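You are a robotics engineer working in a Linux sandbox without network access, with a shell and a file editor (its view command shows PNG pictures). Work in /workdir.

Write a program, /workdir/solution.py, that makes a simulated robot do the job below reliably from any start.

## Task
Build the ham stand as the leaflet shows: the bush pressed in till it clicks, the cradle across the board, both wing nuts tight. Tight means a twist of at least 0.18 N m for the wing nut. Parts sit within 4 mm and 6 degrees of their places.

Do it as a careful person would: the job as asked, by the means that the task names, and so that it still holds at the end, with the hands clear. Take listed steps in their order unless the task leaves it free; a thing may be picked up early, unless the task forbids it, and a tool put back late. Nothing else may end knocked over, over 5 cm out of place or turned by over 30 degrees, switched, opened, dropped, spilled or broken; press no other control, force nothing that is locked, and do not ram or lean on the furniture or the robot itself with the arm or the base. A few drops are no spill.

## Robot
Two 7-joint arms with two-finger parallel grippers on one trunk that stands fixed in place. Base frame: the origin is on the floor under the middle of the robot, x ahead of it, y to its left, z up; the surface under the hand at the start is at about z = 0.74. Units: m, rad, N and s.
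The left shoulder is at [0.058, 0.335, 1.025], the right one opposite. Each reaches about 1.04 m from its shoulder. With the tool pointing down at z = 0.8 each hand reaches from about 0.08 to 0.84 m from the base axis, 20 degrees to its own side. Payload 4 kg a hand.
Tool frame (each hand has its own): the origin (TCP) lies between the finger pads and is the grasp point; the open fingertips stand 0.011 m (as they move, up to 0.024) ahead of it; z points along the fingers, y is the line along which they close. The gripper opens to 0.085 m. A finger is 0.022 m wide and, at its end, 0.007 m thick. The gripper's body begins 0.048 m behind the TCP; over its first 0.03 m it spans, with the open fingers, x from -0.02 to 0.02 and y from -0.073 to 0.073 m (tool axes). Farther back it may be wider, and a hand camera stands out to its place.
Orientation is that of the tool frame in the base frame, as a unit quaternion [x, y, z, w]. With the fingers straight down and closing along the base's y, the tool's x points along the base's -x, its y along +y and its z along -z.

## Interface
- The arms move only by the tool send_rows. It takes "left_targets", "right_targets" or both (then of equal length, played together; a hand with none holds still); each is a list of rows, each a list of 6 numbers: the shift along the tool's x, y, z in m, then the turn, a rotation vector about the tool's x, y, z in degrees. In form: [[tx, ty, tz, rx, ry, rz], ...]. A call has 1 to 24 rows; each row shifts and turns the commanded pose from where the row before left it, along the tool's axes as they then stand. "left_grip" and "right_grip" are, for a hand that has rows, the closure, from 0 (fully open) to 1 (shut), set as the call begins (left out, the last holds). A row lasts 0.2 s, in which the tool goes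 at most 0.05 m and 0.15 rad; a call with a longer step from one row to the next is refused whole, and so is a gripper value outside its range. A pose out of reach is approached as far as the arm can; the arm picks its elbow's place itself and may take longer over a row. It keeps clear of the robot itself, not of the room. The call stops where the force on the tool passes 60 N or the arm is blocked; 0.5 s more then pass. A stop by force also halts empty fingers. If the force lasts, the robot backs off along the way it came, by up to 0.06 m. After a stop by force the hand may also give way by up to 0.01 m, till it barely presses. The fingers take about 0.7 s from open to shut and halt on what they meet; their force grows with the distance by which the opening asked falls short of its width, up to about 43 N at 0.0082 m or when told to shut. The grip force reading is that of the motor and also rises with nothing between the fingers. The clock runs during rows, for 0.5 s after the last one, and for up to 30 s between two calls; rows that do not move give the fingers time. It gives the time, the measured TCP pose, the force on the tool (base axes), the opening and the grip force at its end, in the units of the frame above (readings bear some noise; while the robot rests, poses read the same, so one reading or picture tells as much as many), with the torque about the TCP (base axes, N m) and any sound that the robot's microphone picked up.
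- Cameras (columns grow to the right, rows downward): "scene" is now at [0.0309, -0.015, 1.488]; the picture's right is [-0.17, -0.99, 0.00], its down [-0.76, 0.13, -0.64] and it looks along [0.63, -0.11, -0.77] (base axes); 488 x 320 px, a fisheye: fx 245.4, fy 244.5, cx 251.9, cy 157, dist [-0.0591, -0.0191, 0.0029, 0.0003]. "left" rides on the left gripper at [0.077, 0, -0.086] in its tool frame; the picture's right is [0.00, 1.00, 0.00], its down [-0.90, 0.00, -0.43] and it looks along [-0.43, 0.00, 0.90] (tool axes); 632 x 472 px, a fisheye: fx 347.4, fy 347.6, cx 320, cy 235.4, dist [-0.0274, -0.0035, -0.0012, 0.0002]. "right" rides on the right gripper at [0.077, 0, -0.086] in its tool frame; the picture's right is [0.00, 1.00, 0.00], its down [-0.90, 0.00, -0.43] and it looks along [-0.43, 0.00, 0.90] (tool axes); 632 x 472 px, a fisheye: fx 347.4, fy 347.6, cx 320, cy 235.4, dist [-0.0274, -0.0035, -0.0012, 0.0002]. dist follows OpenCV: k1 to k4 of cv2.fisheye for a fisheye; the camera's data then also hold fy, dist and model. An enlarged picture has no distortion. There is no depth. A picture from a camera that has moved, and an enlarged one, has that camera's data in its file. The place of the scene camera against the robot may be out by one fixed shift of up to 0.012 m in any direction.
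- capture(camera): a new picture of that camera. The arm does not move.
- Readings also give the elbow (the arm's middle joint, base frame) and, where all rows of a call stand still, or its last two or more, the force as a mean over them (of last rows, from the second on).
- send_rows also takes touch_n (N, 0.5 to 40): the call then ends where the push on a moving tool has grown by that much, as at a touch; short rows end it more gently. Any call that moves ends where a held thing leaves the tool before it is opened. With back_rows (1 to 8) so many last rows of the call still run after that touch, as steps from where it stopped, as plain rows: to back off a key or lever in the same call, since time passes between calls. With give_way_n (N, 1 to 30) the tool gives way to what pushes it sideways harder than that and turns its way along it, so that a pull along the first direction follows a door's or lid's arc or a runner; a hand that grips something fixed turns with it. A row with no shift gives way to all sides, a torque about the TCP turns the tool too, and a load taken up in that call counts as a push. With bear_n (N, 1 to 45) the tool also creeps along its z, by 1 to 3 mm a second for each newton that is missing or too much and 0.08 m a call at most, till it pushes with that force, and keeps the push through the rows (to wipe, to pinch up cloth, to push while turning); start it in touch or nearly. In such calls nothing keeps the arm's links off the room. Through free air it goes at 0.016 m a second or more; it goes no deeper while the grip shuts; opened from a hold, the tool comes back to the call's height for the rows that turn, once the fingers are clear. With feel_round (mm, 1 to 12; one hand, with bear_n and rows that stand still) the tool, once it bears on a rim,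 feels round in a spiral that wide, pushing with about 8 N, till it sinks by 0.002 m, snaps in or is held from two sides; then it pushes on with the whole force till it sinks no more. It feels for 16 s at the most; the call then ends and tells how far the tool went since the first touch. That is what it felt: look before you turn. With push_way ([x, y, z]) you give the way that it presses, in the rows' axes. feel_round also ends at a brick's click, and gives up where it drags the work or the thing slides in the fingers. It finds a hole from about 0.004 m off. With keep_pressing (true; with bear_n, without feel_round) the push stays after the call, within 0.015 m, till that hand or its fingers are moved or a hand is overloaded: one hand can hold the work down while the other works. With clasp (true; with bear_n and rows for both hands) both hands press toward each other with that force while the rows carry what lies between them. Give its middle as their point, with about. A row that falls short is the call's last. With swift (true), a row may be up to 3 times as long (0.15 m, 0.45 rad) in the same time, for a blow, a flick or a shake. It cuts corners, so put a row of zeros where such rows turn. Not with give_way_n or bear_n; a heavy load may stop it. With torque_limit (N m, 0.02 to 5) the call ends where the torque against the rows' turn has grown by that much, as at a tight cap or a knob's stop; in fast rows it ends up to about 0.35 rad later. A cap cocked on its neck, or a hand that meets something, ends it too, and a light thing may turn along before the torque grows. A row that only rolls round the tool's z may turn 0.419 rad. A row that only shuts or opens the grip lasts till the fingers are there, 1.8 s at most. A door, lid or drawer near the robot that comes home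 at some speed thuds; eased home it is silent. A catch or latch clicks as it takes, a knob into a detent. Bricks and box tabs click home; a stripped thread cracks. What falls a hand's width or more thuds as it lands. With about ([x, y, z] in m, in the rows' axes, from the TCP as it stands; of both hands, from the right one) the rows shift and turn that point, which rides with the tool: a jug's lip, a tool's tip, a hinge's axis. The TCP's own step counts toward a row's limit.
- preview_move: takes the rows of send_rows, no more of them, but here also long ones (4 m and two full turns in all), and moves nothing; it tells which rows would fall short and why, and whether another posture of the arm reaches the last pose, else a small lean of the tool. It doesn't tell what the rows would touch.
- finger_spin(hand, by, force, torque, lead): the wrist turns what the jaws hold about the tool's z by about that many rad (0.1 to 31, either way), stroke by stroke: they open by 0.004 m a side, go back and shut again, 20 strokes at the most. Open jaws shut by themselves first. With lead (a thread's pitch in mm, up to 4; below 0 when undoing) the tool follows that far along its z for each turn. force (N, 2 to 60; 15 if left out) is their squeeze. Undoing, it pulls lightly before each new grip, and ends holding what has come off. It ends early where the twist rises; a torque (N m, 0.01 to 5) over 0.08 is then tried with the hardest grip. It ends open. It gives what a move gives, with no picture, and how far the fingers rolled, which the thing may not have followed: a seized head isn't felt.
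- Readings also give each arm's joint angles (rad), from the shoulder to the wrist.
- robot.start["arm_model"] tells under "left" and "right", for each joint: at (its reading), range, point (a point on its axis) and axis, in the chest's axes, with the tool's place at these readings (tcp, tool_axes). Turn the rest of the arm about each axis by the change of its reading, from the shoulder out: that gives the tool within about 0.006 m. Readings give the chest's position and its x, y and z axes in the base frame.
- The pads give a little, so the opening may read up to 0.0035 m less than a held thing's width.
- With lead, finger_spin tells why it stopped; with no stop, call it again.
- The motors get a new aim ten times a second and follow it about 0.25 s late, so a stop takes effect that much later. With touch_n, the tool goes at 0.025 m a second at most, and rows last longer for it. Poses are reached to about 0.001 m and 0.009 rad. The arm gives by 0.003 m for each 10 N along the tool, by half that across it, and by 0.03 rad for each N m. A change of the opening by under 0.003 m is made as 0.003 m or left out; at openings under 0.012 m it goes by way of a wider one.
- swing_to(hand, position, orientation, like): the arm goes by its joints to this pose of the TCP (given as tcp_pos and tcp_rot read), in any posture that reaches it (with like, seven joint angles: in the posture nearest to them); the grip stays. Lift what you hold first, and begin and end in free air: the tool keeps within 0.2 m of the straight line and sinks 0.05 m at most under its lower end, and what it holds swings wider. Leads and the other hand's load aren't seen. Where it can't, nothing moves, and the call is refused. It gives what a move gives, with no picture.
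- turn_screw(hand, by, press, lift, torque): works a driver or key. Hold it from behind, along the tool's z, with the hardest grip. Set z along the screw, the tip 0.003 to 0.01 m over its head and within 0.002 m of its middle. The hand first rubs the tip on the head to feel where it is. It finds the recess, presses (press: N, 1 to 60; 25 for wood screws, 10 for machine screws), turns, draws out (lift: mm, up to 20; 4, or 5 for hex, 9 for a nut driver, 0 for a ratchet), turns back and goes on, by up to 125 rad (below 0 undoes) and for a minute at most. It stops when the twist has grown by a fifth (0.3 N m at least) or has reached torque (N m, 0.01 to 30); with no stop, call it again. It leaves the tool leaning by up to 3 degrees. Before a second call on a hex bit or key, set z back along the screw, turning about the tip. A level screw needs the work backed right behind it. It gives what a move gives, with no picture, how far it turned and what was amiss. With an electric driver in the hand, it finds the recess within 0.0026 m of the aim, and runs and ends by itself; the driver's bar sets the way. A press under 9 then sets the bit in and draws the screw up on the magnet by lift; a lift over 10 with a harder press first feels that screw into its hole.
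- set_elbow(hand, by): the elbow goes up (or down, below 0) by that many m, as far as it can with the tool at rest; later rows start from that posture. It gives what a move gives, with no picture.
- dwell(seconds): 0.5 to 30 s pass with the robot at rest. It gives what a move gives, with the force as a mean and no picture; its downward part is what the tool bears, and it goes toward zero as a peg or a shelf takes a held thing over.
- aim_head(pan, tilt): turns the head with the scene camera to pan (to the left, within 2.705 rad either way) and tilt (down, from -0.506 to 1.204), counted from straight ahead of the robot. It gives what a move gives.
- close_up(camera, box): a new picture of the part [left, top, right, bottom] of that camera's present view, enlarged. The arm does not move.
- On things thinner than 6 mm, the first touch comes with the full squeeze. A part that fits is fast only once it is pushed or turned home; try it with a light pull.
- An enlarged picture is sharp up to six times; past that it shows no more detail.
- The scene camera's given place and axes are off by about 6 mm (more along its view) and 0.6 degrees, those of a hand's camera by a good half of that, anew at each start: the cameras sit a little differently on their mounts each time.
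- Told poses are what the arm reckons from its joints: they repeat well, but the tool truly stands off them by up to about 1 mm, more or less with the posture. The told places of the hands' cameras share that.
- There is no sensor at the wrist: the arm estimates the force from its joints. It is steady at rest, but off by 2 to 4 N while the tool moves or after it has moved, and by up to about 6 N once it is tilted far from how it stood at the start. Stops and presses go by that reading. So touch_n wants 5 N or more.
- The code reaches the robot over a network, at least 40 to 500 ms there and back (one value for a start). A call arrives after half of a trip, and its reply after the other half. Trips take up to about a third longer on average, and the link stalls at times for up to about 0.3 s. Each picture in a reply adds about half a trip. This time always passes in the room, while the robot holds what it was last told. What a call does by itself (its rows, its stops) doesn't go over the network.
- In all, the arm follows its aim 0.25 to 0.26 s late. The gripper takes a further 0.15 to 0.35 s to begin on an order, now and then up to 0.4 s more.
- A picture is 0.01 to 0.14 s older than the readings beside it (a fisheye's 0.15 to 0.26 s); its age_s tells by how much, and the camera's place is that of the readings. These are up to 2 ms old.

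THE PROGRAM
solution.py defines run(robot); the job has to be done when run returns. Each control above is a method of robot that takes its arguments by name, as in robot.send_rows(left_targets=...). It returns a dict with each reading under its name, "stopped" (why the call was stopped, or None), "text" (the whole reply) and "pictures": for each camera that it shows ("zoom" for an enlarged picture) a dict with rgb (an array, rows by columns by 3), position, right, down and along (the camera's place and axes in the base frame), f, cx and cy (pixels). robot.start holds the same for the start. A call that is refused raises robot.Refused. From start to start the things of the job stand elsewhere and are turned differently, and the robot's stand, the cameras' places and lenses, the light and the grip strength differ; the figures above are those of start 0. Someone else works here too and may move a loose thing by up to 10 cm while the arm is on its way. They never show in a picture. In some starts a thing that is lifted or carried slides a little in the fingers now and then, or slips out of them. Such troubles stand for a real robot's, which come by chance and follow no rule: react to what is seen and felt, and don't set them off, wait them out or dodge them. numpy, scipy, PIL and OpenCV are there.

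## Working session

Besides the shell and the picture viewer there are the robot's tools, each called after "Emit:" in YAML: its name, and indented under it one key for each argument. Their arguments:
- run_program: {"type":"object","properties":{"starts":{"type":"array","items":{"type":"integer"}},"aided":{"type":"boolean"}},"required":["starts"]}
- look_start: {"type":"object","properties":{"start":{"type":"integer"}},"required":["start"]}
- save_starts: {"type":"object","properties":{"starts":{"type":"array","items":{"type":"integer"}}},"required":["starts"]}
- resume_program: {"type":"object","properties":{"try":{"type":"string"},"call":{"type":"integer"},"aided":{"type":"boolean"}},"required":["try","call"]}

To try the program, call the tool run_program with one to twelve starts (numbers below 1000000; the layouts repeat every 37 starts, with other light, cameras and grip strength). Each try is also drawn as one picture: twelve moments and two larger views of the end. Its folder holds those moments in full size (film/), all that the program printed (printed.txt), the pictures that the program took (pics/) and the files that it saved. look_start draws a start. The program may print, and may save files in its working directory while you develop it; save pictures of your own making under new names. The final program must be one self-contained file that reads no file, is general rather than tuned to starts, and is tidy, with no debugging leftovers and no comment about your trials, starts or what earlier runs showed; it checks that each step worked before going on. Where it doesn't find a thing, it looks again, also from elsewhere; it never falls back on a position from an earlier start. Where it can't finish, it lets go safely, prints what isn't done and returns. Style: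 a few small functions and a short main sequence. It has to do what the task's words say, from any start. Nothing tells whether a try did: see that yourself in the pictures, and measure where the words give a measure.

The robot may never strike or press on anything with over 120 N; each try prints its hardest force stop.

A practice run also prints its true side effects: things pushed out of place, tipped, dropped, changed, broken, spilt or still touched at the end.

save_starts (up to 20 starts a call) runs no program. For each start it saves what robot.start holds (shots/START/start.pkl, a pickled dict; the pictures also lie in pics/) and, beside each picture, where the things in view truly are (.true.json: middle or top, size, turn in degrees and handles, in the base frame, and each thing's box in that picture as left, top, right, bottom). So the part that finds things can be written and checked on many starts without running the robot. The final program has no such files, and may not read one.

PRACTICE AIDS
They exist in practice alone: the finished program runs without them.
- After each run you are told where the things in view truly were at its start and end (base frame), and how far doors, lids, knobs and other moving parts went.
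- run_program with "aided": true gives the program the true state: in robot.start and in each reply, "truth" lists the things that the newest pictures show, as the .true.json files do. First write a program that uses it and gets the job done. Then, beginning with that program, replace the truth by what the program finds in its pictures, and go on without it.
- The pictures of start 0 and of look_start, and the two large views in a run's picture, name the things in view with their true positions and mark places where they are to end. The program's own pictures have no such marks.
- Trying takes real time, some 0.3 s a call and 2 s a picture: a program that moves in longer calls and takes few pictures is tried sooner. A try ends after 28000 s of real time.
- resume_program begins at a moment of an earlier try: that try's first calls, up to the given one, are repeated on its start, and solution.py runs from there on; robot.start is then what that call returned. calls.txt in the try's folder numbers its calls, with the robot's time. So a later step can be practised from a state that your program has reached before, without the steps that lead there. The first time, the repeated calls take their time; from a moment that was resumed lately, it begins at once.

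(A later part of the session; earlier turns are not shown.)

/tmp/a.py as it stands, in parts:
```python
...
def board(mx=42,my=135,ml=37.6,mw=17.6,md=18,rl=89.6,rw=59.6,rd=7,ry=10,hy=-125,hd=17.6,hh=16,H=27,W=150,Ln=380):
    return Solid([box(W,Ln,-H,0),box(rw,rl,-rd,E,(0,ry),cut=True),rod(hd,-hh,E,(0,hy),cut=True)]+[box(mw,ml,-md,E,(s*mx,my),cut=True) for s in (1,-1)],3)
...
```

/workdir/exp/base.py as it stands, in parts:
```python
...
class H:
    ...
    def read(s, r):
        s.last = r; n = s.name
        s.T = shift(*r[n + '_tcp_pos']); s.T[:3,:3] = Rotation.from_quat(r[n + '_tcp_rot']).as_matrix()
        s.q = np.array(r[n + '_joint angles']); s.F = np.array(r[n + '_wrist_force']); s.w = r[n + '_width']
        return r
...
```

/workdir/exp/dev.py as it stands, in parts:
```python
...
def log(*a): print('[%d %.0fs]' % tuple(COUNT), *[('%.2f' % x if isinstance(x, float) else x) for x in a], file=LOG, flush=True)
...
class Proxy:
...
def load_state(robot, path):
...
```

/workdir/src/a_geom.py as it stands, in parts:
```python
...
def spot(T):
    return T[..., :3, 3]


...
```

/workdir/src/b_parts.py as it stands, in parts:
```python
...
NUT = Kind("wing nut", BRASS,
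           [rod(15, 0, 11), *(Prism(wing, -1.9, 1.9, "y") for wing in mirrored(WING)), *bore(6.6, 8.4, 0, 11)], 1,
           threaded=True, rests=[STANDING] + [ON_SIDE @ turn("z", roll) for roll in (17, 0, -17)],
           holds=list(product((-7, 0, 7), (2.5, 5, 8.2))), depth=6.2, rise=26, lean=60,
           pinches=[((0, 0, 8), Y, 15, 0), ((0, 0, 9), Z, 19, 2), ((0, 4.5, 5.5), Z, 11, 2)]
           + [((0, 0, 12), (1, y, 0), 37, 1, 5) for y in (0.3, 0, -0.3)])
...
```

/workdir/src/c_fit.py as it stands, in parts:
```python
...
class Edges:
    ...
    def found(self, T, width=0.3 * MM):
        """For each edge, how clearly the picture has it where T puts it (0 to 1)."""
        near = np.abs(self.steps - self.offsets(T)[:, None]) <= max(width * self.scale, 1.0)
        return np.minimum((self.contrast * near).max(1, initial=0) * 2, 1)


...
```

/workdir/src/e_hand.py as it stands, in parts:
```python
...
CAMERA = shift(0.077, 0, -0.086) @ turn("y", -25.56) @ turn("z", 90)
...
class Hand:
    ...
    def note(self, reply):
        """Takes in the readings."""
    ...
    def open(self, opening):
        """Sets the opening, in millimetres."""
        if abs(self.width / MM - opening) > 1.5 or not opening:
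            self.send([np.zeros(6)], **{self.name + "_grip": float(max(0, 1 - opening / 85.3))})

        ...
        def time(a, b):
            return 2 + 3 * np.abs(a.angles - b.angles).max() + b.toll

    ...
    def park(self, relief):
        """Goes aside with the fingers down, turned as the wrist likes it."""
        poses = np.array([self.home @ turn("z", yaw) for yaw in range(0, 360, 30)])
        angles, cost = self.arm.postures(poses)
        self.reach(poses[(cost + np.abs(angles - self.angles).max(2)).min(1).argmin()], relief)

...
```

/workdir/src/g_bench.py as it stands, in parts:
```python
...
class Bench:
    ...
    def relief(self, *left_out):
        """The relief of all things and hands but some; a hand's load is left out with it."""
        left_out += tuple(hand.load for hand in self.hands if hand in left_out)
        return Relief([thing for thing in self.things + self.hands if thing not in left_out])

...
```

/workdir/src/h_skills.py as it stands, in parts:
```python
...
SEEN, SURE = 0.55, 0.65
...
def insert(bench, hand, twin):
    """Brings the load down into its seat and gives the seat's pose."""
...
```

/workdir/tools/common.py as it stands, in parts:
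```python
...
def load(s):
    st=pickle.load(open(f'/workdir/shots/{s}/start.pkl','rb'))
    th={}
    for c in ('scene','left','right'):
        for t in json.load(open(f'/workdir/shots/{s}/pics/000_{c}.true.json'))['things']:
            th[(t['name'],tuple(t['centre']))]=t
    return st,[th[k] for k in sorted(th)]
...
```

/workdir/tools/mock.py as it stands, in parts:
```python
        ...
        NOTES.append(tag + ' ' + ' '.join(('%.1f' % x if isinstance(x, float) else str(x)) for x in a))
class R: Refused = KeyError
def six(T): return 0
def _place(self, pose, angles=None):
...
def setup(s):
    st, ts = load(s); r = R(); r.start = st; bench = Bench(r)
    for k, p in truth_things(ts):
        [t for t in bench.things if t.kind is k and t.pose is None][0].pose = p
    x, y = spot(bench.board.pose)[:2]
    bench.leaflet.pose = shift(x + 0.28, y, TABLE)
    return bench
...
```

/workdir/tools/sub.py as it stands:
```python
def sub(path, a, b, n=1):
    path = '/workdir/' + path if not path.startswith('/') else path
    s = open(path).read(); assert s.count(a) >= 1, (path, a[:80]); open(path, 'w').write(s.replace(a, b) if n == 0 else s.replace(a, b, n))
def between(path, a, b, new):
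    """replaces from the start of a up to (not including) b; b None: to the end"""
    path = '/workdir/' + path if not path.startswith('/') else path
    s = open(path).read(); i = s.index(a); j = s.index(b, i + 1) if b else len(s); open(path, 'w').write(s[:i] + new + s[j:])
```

```bash
cd /workdir; cat src/i_survey.py src/c_fit.py
```

```text
# ---------------------------------------------------------------- finding things

def head_view(robot, points):
    """The scene camera's enlarged picture round some points."""
    lens = robot.capture(camera="scene")["pictures"]["scene"]
    eye = camera_pose(lens)
    return View(close_up(robot, "scene", lens, carry(inv(eye), points), 300, 0), eye)


def find_big(robot, kind, places):
    """Looks for a big thing with the scene camera, at one place after another; gives its pose or None."""
    for x, y in places:
        centre = np.array([x, y, TABLE])
        robot.aim_head(pan=float(np.arctan2(y, x) / 2), tilt=0.7 if kind is LEAFLET else 0.85)
        view = head_view(robot, np.vstack([square(centre, 0.3), centre + UP * (0.35 if kind is LEAFLET else 0)]))
        worth, T = spy(Chart(view, centre, 0.2 + kind.solid.size / 2, 3 * MM), kind, kind.lays(4), 6, 8)[0]
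        trace("big", [view], kind.solid, T, worth, T)
        if worth > 0.5:
            ray = carry(T, kind.solid.middle) - spot(view.pose)
            return shift(*ray / ray[2] * (kind.rests[0][2, 3] + TABLE - T[2, 3])) @ levelled(T, STANDING)
    return None


def spot_board(bench):
    """Finds roughly where the board is with the scene camera."""
    known = bench.board.pose
    pose = find_big(bench.robot, BOARD, [(0.65, 0.07), (0.65, -0.15), (0.65, 0.25), (0.5, 0), (0.8, 0)])
    if pose is None:
        raise Trouble("the board is not to be seen")
    if known is None or norm(spot(pose) - spot(known)) > 30 * MM or swivel(pose, known) > 4:
        bench.shift_board(pose)


def measure_board(bench):
    """Measures the board from above with a hand's camera; gives by how much that mends its place."""
    board, rough = bench.board, spot(bench.board.pose)
    hand = vantage(bench, bench.hands, square(rough, 0.08), FROM_ABOVE)
    if hand:
        bench.shift_board(refit_flat(board, hand.view(board.points, bench.relief(hand).blockers, widest=460)))
    return spot(board.pose) - rough


def find_furniture(bench):
    """Finds the board, the trays at its ends and the leaflet behind it."""
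    spot_board(bench)
    x, y = spot(bench.board.pose)[:2]
    for tray, side in zip(bench.trays, (0.33, -0.33)):
        tray.pose = find_big(bench.robot, TRAY, [(x - 0.05, y + side), (x - 0.05, y + 1.4 * side)])
    bench.leaflet.pose = find_big(bench.robot, LEAFLET, [(x + 0.25, y + side) for side in (0, 0.2, -0.2)])
    mend = shift(*measure_board(bench))
    for thing in [*bench.trays, bench.leaflet]:
        thing.pose = None if thing.pose is None else mend @ thing.pose


def refit_flat(thing, view):
    """Betters the pose of the board or a tray from a wide view."""
    T, match, _ = fit([view], thing.kind.solid, thing.pose, freedom((14, 14, 0.01), (0.002, 0.002, 2)), 8)
    trace("flat", [view], thing.kind.solid, T, match, thing.pose)
    return T if match > SEEN else thing.pose


def confirm(bench, hand, kind, guess):
    """Makes sure of a sighting in a closer picture and in one from aside; gives the pose or None."""
    points, relief = carry(guess, kind.solid.points), bench.relief(hand)
    views = [hand.view(points, relief.blockers)]
    T, match, _ = identify(views, kind, guess, relief)
    trace("cand", kind.name, match, views[0].tint(kind, T), carry(T, kind.solid.middle) / MM)
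    if match < SURE or views[0].tint(kind, T) < 0.4:
        return None
    views = look(hand, points, relief, views)
    T, match, _ = identify(views, kind, T, relief)
    over_ground, over_things = hover(kind, T, relief)
    trace("ground", match, over_ground / MM, over_things / MM, in_board(bench.board, kind, T), weakest(views, kind.solid, T))
    borne = over_ground > -5 * MM and over_things < 15 * MM and not in_board(bench.board, kind, T)
    whole = kind is not BRACE or weakest(views, kind.solid, T) > 0.7
    return T if borne and whole and credible(bench, kind, T, match) else None


def credible(bench, kind, T, match):
    """Whether a sighting matches well enough; it takes more where the fingers have closed on nothing."""
    misses = sum(norm(carry(T, kind.solid.middle) - void) < 8 * MM for void in bench.voids)
    return match > SURE + 0.1 * min(misses, 2)


def in_board(board, kind, T):
    """Whether a pose would put a part well into the wood of the board."""
    points = carry(inv(board.pose) @ raised(T, 3 * MM), kind.solid.points)
    return BOARD.solid.holds(points + square(np.zeros(3), 3 * MM)[:, None]).all(0).any()


def survey(bench, hand, centre, wanted):
    """Looks for the wanted things round a place, the big ones first. One that was lost may lie on others."""
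    view = hand.view(square(centre, 0.2), widest=420)
    for tray in bench.trays:
        if tray.pose is not None and norm(spot(tray.pose) - centre) < 0.05:
            tray.pose = refit_flat(tray, view)
    chart = Chart(view, centre, 0.27, 1.2 * MM)
    for kind in sorted({thing.kind for thing in wanted}, key=lambda kind: -kind.solid.size):
        lays = [raised(poses, height * MM) for poses in kind.lays(np.clip(0.4 / kind.solid.size, 3, 15))
                for height in (6, 27)[:1 + bench.stocked]]
        doubts = 0
        for worth, guess in spy(chart, kind, lays, 6, 3, rivals(bench, kind)):
            missing = [thing for thing in wanted if thing.kind is kind and thing.pose is None]
            trace("worth", kind.name, worth, spot(guess) / MM) if missing and (worth > 0.4 or not doubts) else None
            if not missing or worth < 0.5 or doubts == 3:
                break
            taken = view.sample(view.cover(rivals(bench, kind)), view.pixels(kind.top(guess))[None])
            if taken.mean() < 0.4 and hover(kind, guess, bench.relief(hand))[0] > -12 * MM:
                missing[0].pose = confirm(bench, hand, kind, guess)
                doubts += missing[0].pose is None


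def rivals(bench, kind):
    """The shapes of the known things that a sighting of this kind must not be on."""
    return [shape for thing in bench.parts + [bench.holder] for shape in thing.shapes
            if thing.kind is kind or thing.seated or not bench.stocked]


def find_parts(bench, wanted, places):
    """Looks for things at some places, and then all over the table, the nearest places first."""
    middle = spot(bench.board.pose)
    grid = [middle + [x, y, 0] for x, y in product((-0.15, 0.02, 0.19), np.arange(-0.6, 0.7, 0.2))]
    grid.sort(key=lambda point: min(norm(point - place) for place in places[-1:]))
    for place in places + grid:
        if all(thing.pose is not None for thing in wanted if thing.seat is not None):
            return
        centre = np.r_[place[:2], TABLE]
        hand = vantage(bench, bench.hands, square(centre + 30 * MM * UP, 0.08), FROM_ABOVE)
        if hand:
            survey(bench, hand, centre, [thing for thing in wanted if thing.pose is None])


def side_views(bench, points):
    hand = vantage(bench, bench.hands, points, FROM_ASIDE)
    return look(hand, points, bench.relief(hand)) if hand else []


def note_place(bench, thing, T, views):
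    """Notes where some views show a part, and whether that is in its seat."""
    thing.pose = T
    near = norm(thing.middle - carry(bench.board.pose @ thing.seat, thing.kind.solid.middle)) < 12 * MM
    thing.seated = near and sits(thing.kind, T, find_seat(bench, thing, views))


def fit_to_seat(views, kind, seat):
    """Fits a part that is in a seat, or has stuck on its way down into it."""
    tie = freedom(3, (1.5, 1.5, 50 if kind in (CRADLE, NUT) else 1.5))
    return best_fit(views, kind.solid, [raised(seat, height) for height in np.arange(0, kind.depth, 10 * MM)], tie)


def look_in_seat(bench, thing):
    """Looks whether a lost part has fallen into its seat, keeping clear of it as if it had."""
    kind, seat = thing.kind, bench.board.pose @ thing.seat
    thing.pose = seat
    try:
        views = side_views(bench, np.vstack([thing.points, thing.points + kind.depth / 2 * UP]))
    finally:
        thing.pose = None
    found = views and fit_to_seat(views, kind, seat)
    trace("inseat", views, kind.solid, *found[:2], seat) if found else None
    if found and found.match > 0.75:
        note_place(bench, thing, found.pose, views)


def find_again(bench, thing):
    """Looks anew at a thing that is in doubt, and searches for it if it has gone."""
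    if thing is bench.board:
        for hand in bench.hands:
            hand.park(bench.relief(hand))
        spot_board(bench)
        return measure_board(bench)
    middle, views = thing.middle, side_views(bench, thing.points)
    found = views and identify(views, thing.kind, thing.pose, bench.relief(thing, *bench.hands))
    if found and credible(bench, thing.kind, found.pose, found.match):
        return note_place(bench, thing, found.pose, views)
    thing.pose, thing.seated = None, False
    if norm((middle - spot(bench.board.pose @ thing.seat))[:2]) < 40 * MM:
        look_in_seat(bench, thing)
    find_parts(bench, [thing], [middle])


def search_all(bench, thing):
    """Searches for a lost part in its seat and all over the table."""
    bench.voids.clear()
    look_in_seat(bench, thing)
    find_parts(bench, [thing], [spot(bench.board.pose)])
    if thing.pose is None:
        bench.mishaps += 2
        raise Trouble(f"the {thing.kind.name} is not to be seen")


# ---------------------------------------------------------------- pictures

def sectors(directions):
    """Which of eight ways each line runs."""
    return np.round(np.arctan2(directions[:, 1], directions[:, 0]) * 8 / np.pi).astype(int) % 8


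def edge_layers(dx, dy):
    """Where a picture with these gradients has a crisp edge (0 to 1), for each of the eight ways."""
    xx, xy, yy = (np.einsum("ijk,ijk->ij", a, b) for a, b in ((dx, dx), (dx, dy), (dy, dy)))
    ways = np.arange(8, dtype=np.float32) * np.pi / 8
    along = [np.sqrt(np.abs(xx * c * c + xy * (2 * c * s) + yy * s * s)) for c, s in zip(np.cos(ways), np.sin(ways))]
    slopes = [np.maximum(along[k - 4] - along[k], 0) for k in range(8)]
    crisp = [np.maximum(slope - 0.7 * cv2.blur(slope, (7, 7)), 0) for slope in slopes]
    return [cv2.dilate(slope / (slope + 0.2), np.ones((3, 3), np.uint8)) for slope in crisp]


def hidden(points, eye, shapes):
    """Which points are hidden from the eye by some solids at their poses."""
    gone = np.zeros(len(points), bool)
    for solid, T in shapes:
        gone[~gone] = solid.hides(carry(inv(T), points[~gone]), carry(inv(T), eye))
    return gone


class View:
    """An enlarged picture, with the pose of its camera and the solids that may stand in the way."""

    def __init__(self, picture, pose, blockers=()):
        self.rgb, self.f = picture["rgb"], picture["f"]
        self.centre = np.array([picture["cx"], picture["cy"]])
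        self.pose, self.blockers = pose, list(blockers)
        self.tone = cv2.GaussianBlur(np.sqrt(self.rgb.astype(np.float32) + 8), (0, 0), 1.0)

    @lru_cache(12)
    def layers(self, shrink):
        """The edges of each direction in a shrunken copy."""
        dy, dx = np.gradient(cv2.resize(self.tone, None, fx=shrink, fy=shrink, interpolation=cv2.INTER_AREA), axis=(0, 1))
        return np.array([cv2.blur(layer, (3, 3)) for layer in edge_layers(dx, dy)])

    def pixels(self, points):
        local = carry(inv(self.pose), points)
        return self.f * local[..., :2] / np.maximum(local[..., 2:], 0.01) + self.centre

    def shows(self, pixels, margin=3):
        return np.all((pixels > margin) & (pixels < np.array(self.rgb.shape[1::-1]) - 1 - margin), -1)

    def sample(self, image, pixels):
        pixels = pixels.astype(np.float32)
        return cv2.remap(image, pixels[..., 0], pixels[..., 1], cv2.INTER_LINEAR, borderMode=cv2.BORDER_REPLICATE)

    def tint(self, kind, T):
        """How well the top of a thing at a pose shows in its own tint (0 to 1)."""
        points = kind.top(T)
        shown = self.shows(self.pixels(points)) & ~hidden(points, spot(self.pose), self.blockers)
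        return np.mean(shown * tinted(self.sample(self.tone, self.pixels(points)[None]), kind.tint))

    def cover(self, shapes):
        """The part of the picture that some solids take up (0 or 1)."""
        mask = np.zeros(self.rgb.shape[:2], np.float32)
        for solid, T in shapes:
            pixels = self.pixels(carry(T, solid.skin))
            mask[tuple(pixels[self.shows(pixels)].astype(int).T[::-1])] = 1
        return cv2.morphologyEx(mask, cv2.MORPH_CLOSE, np.ones((5, 5), np.uint8))

    def scale(self, point):
        """Pixels to the metre at a point."""
        return self.f / max(carry(inv(self.pose), point)[2], 0.01)


class Edges:
    """The edges of a solid that a view should show, and the picture's contrast across each."""

    def __init__(self, view, solid, T):
        eye = spot(view.pose)
        points, tangents = solid.seen_from(carry(inv(T), eye))
        keep = view.shows(view.pixels(carry(T, points)))
        self.framed = keep.sum()
        others = [(shape, place) for shape, place in view.blockers
                  if shape is not solid or norm(spot(place) - spot(T)) > solid.size / 4]
        keep[keep] = ~hidden(carry(T, points[keep]), eye, others)
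        self.view, self.points = view, points[keep]
        self.scale = view.scale(carry(T, self.points.mean(0) if keep.any() else solid.middle))
        self.origin = view.pixels(carry(T, self.points))
        along = view.pixels(carry(T, self.points + tangents[keep] * MM)) - self.origin
        along /= norm(along, axis=1)[:, None] + 1e-9
        self.across = np.c_[-along[:, 1], along[:, 0]]
        span = min(int(1.5 * MM * self.scale), 50) + 6
        self.steps = np.arange(-span, span + 1.0)
        self.contrast = self.profile(along) if len(self.points) else np.zeros((0, len(self.steps)))

    def profile(self, along):
        grid = self.origin[:, None] + self.across[:, None] * self.steps[:, None]
        tone = sum(self.view.sample(self.view.tone, grid + k * along[:, None]) for k in (-2, 0, 2)) / 3
        slope = norm(np.gradient(tone, axis=1), axis=2)
        crisp = np.maximum(slope - cv2.blur(slope, (11, 1)), 0)
        return crisp / (crisp + 0.25)

    def scores(self, poses, cell):
        """Roughly how well the picture has the edges where each of many poses puts them."""
        if not len(self.points):
            return np.zeros(len(poses))
        shrink = min(1, 2 ** (np.round(-2 * np.log2(cell * self.scale)) / 2))
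        layers = self.view.layers(shrink)
        points, across = thinned(self.points, 100), thinned(self.across, 100)
        pixels = self.view.pixels(carry(poses.astype(np.float32), points.astype(np.float32)))
        column, row = np.clip((pixels + 0.5) * shrink, 0, np.array(layers.shape[:0:-1]) - 1).astype(int).T
        return layers[sectors(across[:, ::-1] * [1, -1])[:, None], row, column].mean(0)

    def offsets(self, T):
        return np.sum((self.view.pixels(carry(T, self.points)) - self.origin) * self.across, 1)

    def pulls(self, T, width):
        """How far each edge wants to go (m), how surely, and how a shift and turn of T would move it."""
        gaps = self.steps - self.offsets(T)[:, None]
        weight = self.contrast ** 3 * np.exp(-0.5 * (gaps / max(width * self.scale, 1.3)) ** 2)
        total = weight.sum(1) + 1e-9
        world = carry(T, self.points)
        local = carry(inv(self.view.pose), world)
        slope = np.c_[self.across, -np.sum(self.across * local[:, :2], 1) / local[:, 2]] / local[:, 2:]
        slope = slope @ self.view.pose[:3, :3].T * self.view.f / self.scale
        return ((weight * gaps).sum(1) / total / self.scale, total / (total + 0.1),
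                np.c_[slope, np.cross(world - spot(T), slope)])

    def found(self, T, width=0.3 * MM):
        """For each edge, how clearly the picture has it where T puts it (0 to 1)."""
        near = np.abs(self.steps - self.offsets(T)[:, None]) <= max(width * self.scale, 1.0)
        return np.minimum((self.contrast * near).max(1, initial=0) * 2, 1)


def freedom(mm, degrees, axes=np.eye(4), pivot=np.zeros(3)):
    """The stiffness that ties a fit to its first guess: its play along some axes, and about them at a pivot."""
    play = np.r_[np.broadcast_to(mm, 3) * MM, np.radians(np.broadcast_to(degrees, 3))]
    lever = np.eye(6)
    lever[:3, 3:] = np.cross(pivot, np.eye(3))
    lever = np.kron(np.eye(2), axes[:3, :3].T) @ lever
    return lever.T @ np.diag(play ** -2.0) @ lever


Fit = namedtuple("Fit", "pose match evidence")


def nudged(T, six):
    return at(spot(T) + six[:3], twist(six) @ T)


def sweep(edges, guess, tie, seed):
    """The likeliest pose within the play of a tie, found by trying many, ever closer round the best."""
    spread, dice, best = np.linalg.cholesky(inv(tie)), np.random.default_rng(seed), np.zeros((1, 6))
    for scatter, cell, count in ((1, 0.8 * MM, 2500), (0.3, 0.45 * MM, 1200), (0.12, 0.25 * MM, 600)):
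        tries = best[dice.integers(len(best), size=count)] + scatter * dice.standard_normal((count, 6))
        moves = tries @ spread.T
        poses = np.tile(guess, (count, 1, 1))
        poses[:, :3, :3] = Rotation.from_rotvec(moves[:, 3:]).as_matrix() @ guess[:3, :3]
        poses[:, :3, 3] += moves[:, :3]
        scores = np.mean([e.scores(poses, cell) for e in edges], 0) - 0.002 * np.sum(tries ** 2, 1)
        best = tries[np.argsort(-scores)[:25]]
    return poses[scores.argmax()]


def refine(edges, T, guess, tie):
    for width in np.geomspace(0.6 * MM, 0.15 * MM, 8):
        stiffness, force = tie.copy(), -tie @ np.r_[spot(T) - spot(guess), untwist(T @ inv(guess))[3:]]
        for e in edges:
            gap, sure, lever = e.pulls(T, width)
            weight = sure * 12 / max(len(gap), 40) / max(width / 2, 0.15 * MM, 0.5 / e.scale) ** 2
            stiffness += lever.T @ (lever * weight[:, None])
            force += lever.T @ (weight * gap)
        T = nudged(T, np.linalg.solve(stiffness, force))
    found = np.concatenate([e.found(T) for e in edges])
    return Fit(T, found.sum() / max(len(found), 25, 0.25 * sum(e.framed for e in edges)), np.sum(found - 0.4))


def fit(views, solid, guess, tie, tries=3):
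    """Slides a solid (or one for each view) till its edges lie on the pictures'.

    Gives its pose, the share of its edges that are found, and how much speaks for it in all.
    """
    def edges(T):
        return [Edges(view, shape, T) for view, shape in zip(views, solid if isinstance(solid, list) else [solid] * 2)]

    first = edges(guess)
    starts = [sweep(first, guess, tie, seed) for seed in range(tries)]
    return max((refine(edges(T), T, guess, tie) for T in starts), key=lambda found: found.evidence)


def best_fit(views, solid, guesses, tie):
    return max((fit(views, solid, guess, tie) for guess in guesses), key=lambda found: found.evidence)


def weakest(views, solid, T):
    """The share of a solid's edges that is found in the direction in which the pictures have the fewest."""
    edges = [Edges(view, solid, T) for view in views]
    shares = [np.linalg.solve(e.across.T @ e.across + np.eye(2), e.across.T * e.found(T) @ e.across) for e in edges]
    return np.average(np.linalg.eigvals(shares).real.min(1), weights=[len(e.points) + 1 for e in edges])


# ---------------------------------------------------------------- searching a picture

class Chart:
    """A view seen from straight above, as level slices that tell where it has edges of each direction, or a tint."""

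    def __init__(self, view, centre, half, cell):
        self.view, self.centre, self.cell, self.count = view, centre, cell, int(half / cell)
        ticks = np.arange(-self.count, self.count + 1) * cell
        self.grid = centre + np.stack(np.meshgrid(ticks, ticks, 0, indexing="ij"), -1)[:, :, 0]
        self.tone = cv2.GaussianBlur(view.tone, (0, 0), max(0.5 * cell * view.scale(centre), 0.5))

    @lru_cache(20)
    def slice(self, level):
        """The tones at a level, and the edges of each direction."""
        pixels = self.view.pixels(self.grid + level * 2 * self.cell * UP)
        tone, shown = self.view.sample(self.tone, pixels), self.view.shows(pixels)[..., None]
        return tone, edge_layers(*(slope * shown for slope in np.gradient(tone, axis=(0, 1))))

    def marks(self, kind, T):
        """The row, column, level and layer of 90 edges of a thing (layers 0 to 7) and 24 spots on its top (layer 8)."""
        eye = spot(self.view.pose) - self.centre
        points, tangents = (thinned(column, 90) for column in kind.solid.seen_from(carry(inv(T), eye)))
        points, tangents = carry(T, points), tangents @ T[:3, :3].T
        tangents -= (points - eye) * tangents[:, 2:] / (points - eye)[:, 2:]
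        cells = np.round(np.vstack([points, kind.top(T)]) / self.cell / [1, 1, 2]).astype(int)
        return np.c_[cells, np.r_[sectors(tangents), [8] * 24]]

    def scores(self, kind, poses, margin):
        """How well a kind's edges and tint match for each shift of each pose over the chart, short of a margin."""
        size = 2 * (self.count - margin) + 1
        marks = np.array([self.marks(kind, T) for T in poses]) + [margin, margin, 0, 0]
        sums = np.zeros((len(poses), 2, size, size), np.float32)
        for level in np.unique(marks[..., 2]):
            tone, edges = self.slice(level)
            layers = [*edges, tinted(tone, kind.tint)]
            for n, m in np.argwhere(marks[..., 2] == level):
                i, j, _, layer = marks[n, m]
                sums[n, layer // 8] += layers[layer][i:i + size, j:j + size]
        return (edges / 90 * (0.5 + tints / 48) for edges, tints in sums)

    def search(self, kind, poses, count, cover):
        """The likeliest places on the chart, off a cover, for a thing in any of some poses over the origin."""
        margin = int(norm(carry(poses, kind.solid.points)[..., :2], axis=2).max() / self.cell) + 2
        peaks, chosen, places = [], [], self.grid[margin:-margin, margin:-margin]
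        free = 1 - 0.7 * self.view.sample(cover, self.view.pixels(places + carry(poses[0], kind.solid.middle)))
        for T, scores in zip(poses, self.scores(kind, poses, margin)):
            scores *= free
            tops = np.argwhere(scores == cv2.dilate(scores, np.ones((13, 13), np.uint8)))
            for i, j in tops[np.argsort(-scores[tuple(tops.T)])[:count]]:
                peaks.append((scores[i, j], shift(*places[i, j]) @ T))
        for _, T in sorted(peaks, key=lambda peak: -peak[0]):
            middle = carry(T, kind.solid.middle)
            if len(chosen) < count and all(norm(middle - carry(C, kind.solid.middle)) > 6 * self.cell or kind.skew(T, C) > 25
                                           for C in chosen):
                chosen.append(T)
        return chosen


def tinted(tone, tint):
    """How well tones keep to a tint (0 to 1): to bounds on the logarithms of red and of blue over green."""
    hue = 2 * np.log(tone[..., ::2] / tone[..., 1:2])
    return np.clip(1 + np.minimum(hue - np.float32(tint[::2]), np.float32(tint[1::2]) - hue).min(-1) / 0.08, 0, 1)


def spy(chart, kind, lays, count, play, known=()):
    """The best sightings of a kind on a chart, off some known solids, as their worth (0 to 1) and pose, the best first."""
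    view, sightings = chart.view, []
    for guess in [guess for poses in lays for guess in chart.search(kind, poses, count, view.cover(known))]:
        T, match, _ = fit([view], kind.solid, guess, freedom(play, (1, 1, 3), pivot=guess[:3, :3] @ kind.solid.middle), 1)
        sightings.append((match * (0.5 + 0.5 * view.tint(kind, T)), T))
    return sorted(sightings, key=lambda sighting: -sighting[0])
```

```bash
cd /workdir; python3 - <<'E'
import sys; sys.path.insert(0,'tools')
from sub import sub
sub('src/i_survey.py',"    if found and found.match > 0.75:\n","    if found and found.match > (SEEN if kind is NUT else 0.75):\n")
E
cat /tmp/n23.py; cat tools/geo.py; cat tools/truth.py; cat tools/res.sh tools/b.sh; cat exp/ease2.py; ls runs | tail -12
```

```text
import sys; sys.argv=['x']
exec(open('tools/mock.py').read().split("if __name__")[0])
b=setup(23); now=pickle.load(open('runs/051_start23/now.pkl','rb'))
for h in b.hands: h.note(now)
far=max(b.parts[3:5],key=lambda p:p.pose[1,3])
if far is not b.parts[3]: b.parts[3].pose,b.parts[4].pose=b.parts[4].pose,b.parts[3].pose
for p in b.parts[:4]: p.pose=b.board.pose@p.seat; p.seated=p.fast=True
h=b.hands[0]; rel=b.relief(h); q=h.angles
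print(q,spot(h.pose),h.pose[:3,:3])
a,c=h.arm.postures(h.pose[None]); print(np.c_[a[0],c[0]])
print('room',rel.room(h.pose[None],h.hull(),20)/MM, [rel.room(h.pose[None],h.hull(),m)/MM for m in (0,3,9)])
for mv in PLAIN_EXITS+ALL_EXITS:
    back,up,aside=mv; P=shift(y=aside)@h.withdrawn(backed(h.pose,back),up)
    path=np.array([between(h.pose,P,t) for t in np.linspace(0,1,12)])
    an,co=h.arm.posture(thinned(path[:0:-1],8),q)
    print(mv,'room %.0f'%(rel.room(P[None],h.hull(),20)[0]/MM),h.can_glide(h.pose,P,rel,q),an,co)
print(sum(h.can_swing(h.here,s,rel) for s in h.stations))
import sys, time, pickle, glob; sys.path.insert(0,'/workdir/tools')
from common import loadpic, save, load
for _f in sorted(glob.glob('/workdir/src/[a-y]_*.py')): exec(compile(open(_f).read(),_f,'exec'))
np.set_printoptions(suppress=True,linewidth=160,precision=3)
def camera_pose(picture):
    T = shift(*picture["position"]); u, _, v = np.linalg.svd(np.array([picture[k] for k in ("right", "down", "along")]).T); T[:3, :3] = u @ v
    return T
def overlay(view, solid, T, im=None, k=1):
    im=view.rgb.copy() if im is None else im
    e=Edges(view,solid,T); f=e.found(T)
    for p,g in zip(e.origin,f):
        cv2.circle(im,(int(p[0]*16),int(p[1]*16)),16*k,(0,255,0) if g>.6 else (255,0,0),-1,cv2.LINE_AA,4)
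    return im
def sheet(path,ims,cols=3,scale=1):
    h=max(i.shape[0] for i in ims); w=max(i.shape[1] for i in ims)
    M=np.zeros((h*((len(ims)+cols-1)//cols),w*cols,3),np.uint8)
    for k,i in enumerate(ims): M[k//cols*h:k//cols*h+i.shape[0],k%cols*w:k%cols*w+i.shape[1]]=i
    save(path,cv2.resize(M,None,fx=scale,fy=scale,interpolation=cv2.INTER_AREA))
def six(T): 
    u=untwist(T); return np.round(np.r_[u[:3]*1000,np.degrees(u[3:])],2)
def shape_fit(make,params,views,poses,tie,fixed=(),rounds=4,reach=2*MM):
    """joint Gauss-Newton over shape parameters; views is a list of view groups, each group with its own pose"""
    from scipy.spatial import cKDTree
    params=dict(params); poses=list(poses); guess=list(poses)
    names=[k for k in params if k not in fixed]
    for it in range(rounds):
        S=make(**params)
        poses=[fit(vs,S,T,tie)[0] for vs,T,g in zip(views,poses,guess)]
        alt=[make(**{**params,k:params[k]+0.04}) for k in names]
        A=np.eye(len(names))/ (2.0)**2; b=np.zeros(len(names))
        for vs,T,g in zip(views,poses,guess):
            Hpp=tie.copy(); Hps=0; Hss=0; bs=0; bp=np.zeros(6)
            for v in vs:
                e=Edges(v,S,T); gap,sure,lever=e.pulls(T,max(reach/2*0.55**it,0.2*MM))
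                idx=cKDTree(S.points).query(e.points)[1]; cols=[]
                for a in alt:
                    d,j=cKDTree(np.c_[a.points,np.abs(a.tangents)*3*MM]).query(np.c_[e.points,np.abs(S.tangents[idx])*3*MM])
                    dp=a.points[j]-e.points; t=S.tangents[idx]; dp-=t*np.sum(dp*t,1)[:,None]
                    dp[norm(dp,axis=1)>0.1*MM]=0
                    cols.append(np.sum((dp@T[:3,:3].T)*lever[:,:3],1)/0.04)
                Js=np.array(cols).T; w=sure*40/max(len(gap),40)/(0.15*MM)**2
                Hpp=Hpp+lever.T@(lever*w[:,None]); Hps=Hps+lever.T@(Js*w[:,None]); Hss=Hss+Js.T@(Js*w[:,None])
                bp=bp+lever.T@(w*gap); bs=bs+Js.T@(w*gap)
            A+=Hss-Hps.T@np.linalg.solve(Hpp,Hps); b+=bs-Hps.T@np.linalg.solve(Hpp,bp)
        d=np.linalg.solve(A,b); sd=np.sqrt(np.diag(inv(A)))
        for k,x in zip(names,d): params[k]+=x
    print({k:'%.2f±%.2f'%(params[k],s) for k,s in zip(names,sd)})
    S=make(**params)
    res=[fit(vs,S,T,tie) for vs,T,g in zip(views,poses,guess)]
    for r,g in zip(res,guess): print('   match %.2f'%r[1],'d',np.round((spot(r[0])-spot(g))*1000,1),np.round(np.degrees(untwist(r[0]@inv(g))[3:]),2))
    return [overlay(v,S,r[0]) for vs,r in zip(views,res) for v in vs]
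KINDS={k.name:k for k in list(globals().values()) if isinstance(k,Kind)}
def reload_views(path):
    d=pickle.load(open(path,'rb')); vs=[]
    for v in d['views']:
        bl=[(KINDS[n].solid if n in KINDS else PALM if n=='body' else BODY if n=='BODY' else fingers(n),P) for n,P in v['blockers']]
        vs.append(View(dict(rgb=cv2.imdecode(v['jpg'],1),f=v['f'],cx=v['centre'][0],cy=v['centre'][1]),v['pose'],bl))
    return d,vs

def trace(*a): pass
def state(run,n):
    st=pickle.load(open(glob.glob('/workdir/runs/%s*/state_%d.pkl'%(run,n))[0],'rb'))
    class R: Refused=KeyError
    r=R(); r.start=st['start']; bench=Bench(r)
    for h,s in zip(bench.hands,st['hands']): h.mount,h.pose,h.angles,h.width=s['mount'],s['pose'],s['angles'],s['width']
    for t,(p,f,g) in zip(bench.things,st['things']): t.pose,t.seated,t.fast=p,f,g
    return bench
def truth_things(ts):
    """dev: poses from truth entries"""
    out=[]
    for t in ts:
        n=t['name']; c=np.array(t['centre']); R=turn('z',t['yaw']); lo,hi=t['foot_top_z']; tilt=t['tilt']
        def mid(kind,R): return shift(*c)@R@shift(*-kind.solid.middle)
        if n=='ham stand board': out.append((BOARD,shift(c[0],c[1],0.767)@turn('z',t['yaw']+90)))
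        elif 'tray' in n: out.append((TRAY,shift(c[0],c[1],0.74)@turn('z',t['yaw']+90)))
        elif n=='upright': out.append((UPRIGHT,mid(UPRIGHT,turn('z',t['yaw']-90)@ON_BACK)))
        elif n=='spacer sleeve': out.append((SLEEVE,mid(SLEEVE,R)))
        elif n=='brace panel': out.append((BRACE,mid(BRACE,turn('z',90)@ON_SIDE)))
        elif n=='hoof saddle': out.append((SADDLE,mid(SADDLE,turn('z',t['yaw']+90))))
        elif n=='clamp bar': out.append((BAR,mid(BAR,turn('z',t['yaw']+90))))
        elif n=='hip cradle': out.append((CRADLE,mid(CRADLE,turn('z',t['yaw']+90)@(ON_SIDE if tilt>45 else STANDING))))
        elif n=='drip dish': out.append((DISH,mid(DISH,turn('z',t['yaw']+90))))
        elif n=='swivel bush': out.append((BUSH,mid(BUSH,R)))
        elif n=='wing nut': out.append((NUT,mid(NUT,R@(ON_SIDE@turn("z",17) if tilt>45 else STANDING))))
    return out
#!/bin/bash
# res.sh RUN CALL [harness]: build solution.py resuming from a state (no args: from the start)
cd /workdir
if [ -n "$1" ] && [ "$1" != "-" ]; then d=$(ls -d /workdir/runs/$1* | tail -1); echo "RESUME='$d/state_$2.pkl'" > exp/_resume.py; else echo "RESUME=None" > exp/_resume.py; fi
tools/b.sh ${3:-exp/r1.py} exp/_resume.py
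#!/bin/bash
# b.sh extra...: sources + dev harness + extra
cd /workdir; cat src/[a-y]_*.py exp/dev.py "$@" > solution.py; python3 -m py_compile solution.py
def run(robot):
    global print
    robot = Proxy(robot)
    try:
        bench = load_state(robot, '/workdir/runs/047_start58/state_122.pkl'); bench.stocked = True
        hand = bench.hands[1]; dish = bench.parts[0]
        dish.pose = at([0.5912, -0.2227, 0.7454], dish.pose)
        move = plan(bench, dish)
        hand.load, hand.in_hand, hand.origin = dish, inv(DISH.grips[0][move.grip]), dish.pose
        hand.settle()
        log(move.grip, hand.angles, spot(dish.pose), six(dish.pose))
        seat_part(bench, hand, move.goal)
        log('DONE', hand.angles, hand.width)
    except Exception:
        log(traceback.format_exc())
044_start21
045_start21
046_start21
047_start21
047_start57
047_start58
048_start58
049_start58
050_start23
050_start24
050_start25
051_start23
```

```bash
cd /workdir; cat exp/dev.py exp/r1.py; sed -n 262,280p runs/050_start23/calls.txt | cut -c1-200
```

```text
# ================= development harness (never in the final program)
import pickle, os, time, traceback
np.set_printoptions(suppress=True, linewidth=160, precision=2)
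LOG = open('log.txt', 'w'); COUNT = [0, 0.0]; NPIC = [0]
def log(*a): print('[%d %.0fs]' % tuple(COUNT), *[('%.2f' % x if isinstance(x, float) else x) for x in a], file=LOG, flush=True)
def six(T):
    u = untwist(T); return np.round(np.r_[u[:3] * 1000, np.degrees(u[3:])], 2)
def trace(tag, *a):
    if a and isinstance(a[0], list) and a[0] and isinstance(a[0][0], View):
        views, solid, T, match, guess = a[:5]
        NPIC[0] += 1; ims = []
        for v in views:
            im = v.rgb.copy(); e = Edges(v, solid, T)
            for p, g in zip(e.origin, e.found(T)):
                cv2.circle(im, (int(p[0] * 16), int(p[1] * 16)), 18, (0, 255, 0) if g > .6 else (255, 0, 0), -1, cv2.LINE_AA, 4)
            ims.append(cv2.resize(im, (632, 632)))
        cv2.imwrite('v%03d_%s.jpg' % (NPIC[0], tag), np.hstack(ims)[..., ::-1])
        names = {id(k.solid): k.name for k in globals().values() if isinstance(k, Kind)}
        pickle.dump(dict(tag=tag, kind=names.get(id(solid)), T=T, guess=guess, match=match, views=[dict(jpg=cv2.imencode('.png', v.rgb)[1], f=v.f, centre=v.centre, pose=v.pose,
            blockers=[(names.get(id(s), 'body' if s is PALM else 'BODY' if s is BODY else round(2 * (s.high[1] * 1000 - 36))), P) for s, P in v.blockers]) for v in views]), open('v%03d.pkl' % NPIC[0], 'wb'))
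        m = solid.middle
        log('v%03d' % NPIC[0], tag, names.get(id(solid)), 'match %.2f' % match, 'moved', (carry(T, m) - carry(guess, m)) * 1000, six(T @ inv(guess))[3:], 'at', np.round(spot(T) * 1000, 1), *a[5:])
    else:
        log(tag, *a)
class Proxy:
    def __init__(s, robot): s.r = robot; s.start = robot.start; s.Refused = robot.Refused
    def __getattr__(s, name):
        def call(**k):
            try: r = getattr(s.r, name)(**k)
            except s.r.Refused as e:
                log('REFUSED', name, str(e)[:300]); raise
            COUNT[0] += 1; COUNT[1] = r.get('clock', COUNT[1])
            snd = [l for l in r['text'].split('\n') if 'sound' in l.lower() or 'heard' in l.lower()]
            if snd: log('   SOUND', snd)
            if r.get('stopped') and 'as much as was asked' not in r['stopped']: log('   STOP', name, r['stopped'])
            return r
        return call
def save_state(bench, tag):
    hs = [dict(mount=h.mount, stand=h.stand, drift=h.drift, pose=h.pose, angles=h.angles, width=h.width, load=bench.parts.index(h.load) if h.load else None, in_hand=h.in_hand) for h in bench.hands]
    pickle.dump(dict(start=bench.first, count=list(COUNT), hands=hs, things=[(t.pose, t.seated, t.fast) for t in bench.things]), open('state_%d.pkl' % COUNT[0], 'wb'))
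    log('STATE', tag, rss(), 'cpu %.0f' % time.process_time())
def load_state(robot, path):
    st = pickle.load(open(path, 'rb')); now = robot.start; robot.start = st['start']
    bench = Bench(robot); bench.first = st['start']; COUNT[:] = st['count']
    now = robot.dwell(seconds=0.5)
    for h, s in zip(bench.hands, st['hands']):
        h.mount = s['mount']; h.stand = s.get('stand'); h.drift = s.get('drift', np.eye(4)); h.in_hand = s['in_hand']; h.load = None if s['load'] is None else bench.parts[s['load']]; h.note(now)
    for t, (p, f, *g) in zip(bench.things, st['things']): t.pose, t.seated, t.fast = p, f, g[0] if g else t.fast or f
    return bench
RESUME = None
_advance = advance
def advance(bench, part):
    save_state(bench, part.kind.name); return _advance(bench, part)
def run(robot):
    global print
    robot = Proxy(robot); print = lambda *a, **k: _print(*a, **k) if k else None
    try:
        if RESUME: bench = load_state(robot, RESUME); bench.stocked = True
        else:
            bench = Bench(robot); bench.first = robot.start
        if 'hook' in globals(): hook(bench)
        build(bench)
        log('DONE', [p.kind.name for p in bench.undone])
    except Exception:
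        log(traceback.format_exc())
_print = print
262 549.0 s send_rows
263 550.4 s send_rows
264 552.7 s send_rows
265 554.2 s send_rows
266 556.0 s send_rows
267 557.3 s send_rows
268 558.7 s dwell
269 559.2 s close_up
270 561.3 s send_rows
271 562.7 s dwell
272 563.1 s close_up
273 569.6 s swing_to
```

```bash
cd /workdir; python3 - <<'E'
import sys; sys.path.insert(0,'tools')
from sub import sub
sub('tools/mock.py',"class R: Refused = KeyError\n","class R:\n    Refused = KeyError\n    def preview_move(s, **k): return dict(text='')\n")
E
cat > /tmp/mk23.py <<'E'
import sys; sys.argv=['x']
exec(open('tools/mock.py').read().split("if __name__")[0])
b=setup(23); now=pickle.load(open('runs/051_start23/now.pkl','rb')); st=b.robot.start
for h in b.hands: h.note(now)
far=max(b.parts[3:5],key=lambda p:p.pose[1,3])
if far is not b.parts[3]: b.parts[3].pose,b.parts[4].pose=b.parts[4].pose,b.parts[3].pose
for p in b.parts[:4]: p.pose=b.board.pose@p.seat; p.seated=p.fast=True
hs = [dict(mount=CAMERA, stand=h.pose, drift=np.eye(4), pose=h.pose, angles=h.angles, width=h.width, load=None, in_hand=None) for h in b.hands]
pickle.dump(dict(start=st,count=[273,570],hands=hs,things=[(t.pose,t.seated,t.fast) for t in b.things]),open('runs/051_start23/state_273.pkl','wb'))
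for t in b.things: print(t.kind.name, None if t.pose is None else spot(t.pose))
h=b.hands[0]
VERB=True
def trace(*a): print(*a)
t0=time.time(); h.park(b.relief(h)); print(time.time()-t0, h.angles, spot(h.pose))
E
python3 /tmp/mk23.py
```

```text
board [0.625 0.07  0.767]
tray [0.564 0.405 0.74 ]
tray [ 0.596 -0.265  0.74 ]
leaflet [0.905 0.07  0.74 ]
holder None
dish [0.625 0.08  0.762]
bush [ 0.625 -0.055  0.753]
cradle [ 0.625 -0.055  0.76 ]
upright [0.667 0.205 0.751]
upright [0.444 0.377 0.752]
brace [ 0.535 -0.213  0.758]
saddle [ 0.684 -0.203  0.744]
sleeve [0.498 0.318 0.744]
sleeve [0.628 0.324 0.744]
bar [ 0.681 -0.271  0.752]
wing nut [ 0.478 -0.261  0.744]
wing nut [ 0.505 -0.207  0.751]
battens None
battens None
wriggle left [ 0.773  1.431  0.311  2.241 -0.703 -1.773 -0.569] [0.605 0.203 0.82 ] [-1.87  -1.43  -1.377]
2.2911148071289062 [ 0.66   0.321  1.263  1.57  -0.307  1.476  0.618] [0.42  0.43  1.085]
```

```bash
cd /workdir; cat > exp/wr.py <<'E'
def run(robot):
    global print
    robot = Proxy(robot)
    try:
        bench = load_state(robot, '/workdir/runs/051_start23/state_273.pkl'); bench.stocked = True
        hand = bench.hands[0]
        log(hand.angles, spot(hand.pose))
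        hand.park(bench.relief(hand))
        log('DONE', hand.angles, spot(hand.pose))
    except Exception:
        log(traceback.format_exc())
E
tools/b.sh exp/wr.py
```

```text
(no output)
```

Emit:
resume_program:
  try: "050_start23"
  call: 273
  aided: true

```text
start 23: the program ran to its end; ended at 592 s after 5 calls; force stops 0; side effects: none; picture: runs/053_start23/film.png
truly, at the start (base frame, m): ham stand board middle [0.625, 0.07, 0.753], turned -90.0 degrees; upright middle [0.557, 0.469, 0.752], turned -87.0 degrees; spacer sleeve middle [0.498, 0.318, 0.759], turned -87.0 degrees; upright middle [0.56, 0.383, 0.752], turned -87.0 degrees; spacer sleeve middle [0.628, 0.324, 0.759], turned -87.0 degrees; brace panel middle [0.564, -0.213, 0.758], turned 108.0 degrees; hoof saddle middle [0.684, -0.203, 0.757], turned -93.0 degrees; clamp bar middle [0.681, -0.271, 0.756], turned -93.0 degrees; hip cradle middle [0.677, -0.337, 0.783], turned -93.0 degrees; drip dish middle [0.558, -0.321, 0.754], turned -3.0 degrees; wing nut middle [0.502, -0.216, 0.751], turned -18.0 degrees; wing nut middle [0.478, -0.261, 0.754], turned -93.0 degrees; swivel bush middle [0.458, -0.341, 0.755], turned 121.0 degrees; green spares tray middle [0.596, -0.265, 0.751], turned -93.0 degrees; green parts tray middle [0.564, 0.405, 0.746], turned -87.0 degrees; ham stand leaflet middle [0.895, 0.2, 0.873], turned -77.0 degrees
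truly, at the end (base frame, m): ham stand board middle [0.625, 0.07, 0.753], turned -90.0 degrees; upright middle [0.667, 0.204, 0.867], turned -90.0 degrees; spacer sleeve middle [0.498, 0.318, 0.759], turned -87.0 degrees; upright middle [0.56, 0.383, 0.752], turned -87.0 degrees; spacer sleeve middle [0.628, 0.324, 0.759], turned -87.0 degrees; brace panel middle [0.563, -0.213, 0.758], turned 139.0 degrees; hoof saddle middle [0.684, -0.203, 0.757], turned -93.0 degrees; clamp bar middle [0.681, -0.271, 0.756], turned -93.0 degrees; hip cradle middle [0.625, -0.055, 0.797], turned -90.0 degrees; drip dish middle [0.625, 0.08, 0.771], turned 90.0 degrees; wing nut middle [0.504, -0.216, 0.751], turned -18.0 degrees; wing nut middle [0.478, -0.261, 0.754], turned -93.0 degrees; swivel bush middle [0.625, -0.055, 0.765], turned 122.0 degrees; green parts tray middle [0.564, 0.405, 0.746], turned -87.0 degrees; green spares tray middle [0.596, -0.265, 0.751], turned -93.0 degrees
```

```bash
cd /workdir; cat runs/053_start23/log.txt
```

```text
[274 572s] [ 0.77  1.43  0.31  2.24 -0.7  -1.77 -0.57] [0.61 0.2  0.82]
[274 572s] wriggle left [ 0.77  1.43  0.31  2.24 -0.7  -1.77 -0.57] [0.61 0.2  0.82] [-1.87 -1.43 -1.38]
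[276 581s] swing left [ 0.98  1.    0.07  1.92 -1.41 -1.45  0.08] [0.3  0.15 0.   1.94 0.   0.6  0.  ]
[277 588s] swing left [ 0.34  0.15  0.04  1.94 -0.01  0.6   0.  ] [-0.27  0.15  0.    1.57  0.    1.42  0.27]
[278 592s] DONE [-0.27  0.15  0.01  1.57 -0.01  1.42  0.28] [0.42 0.43 1.09]
```

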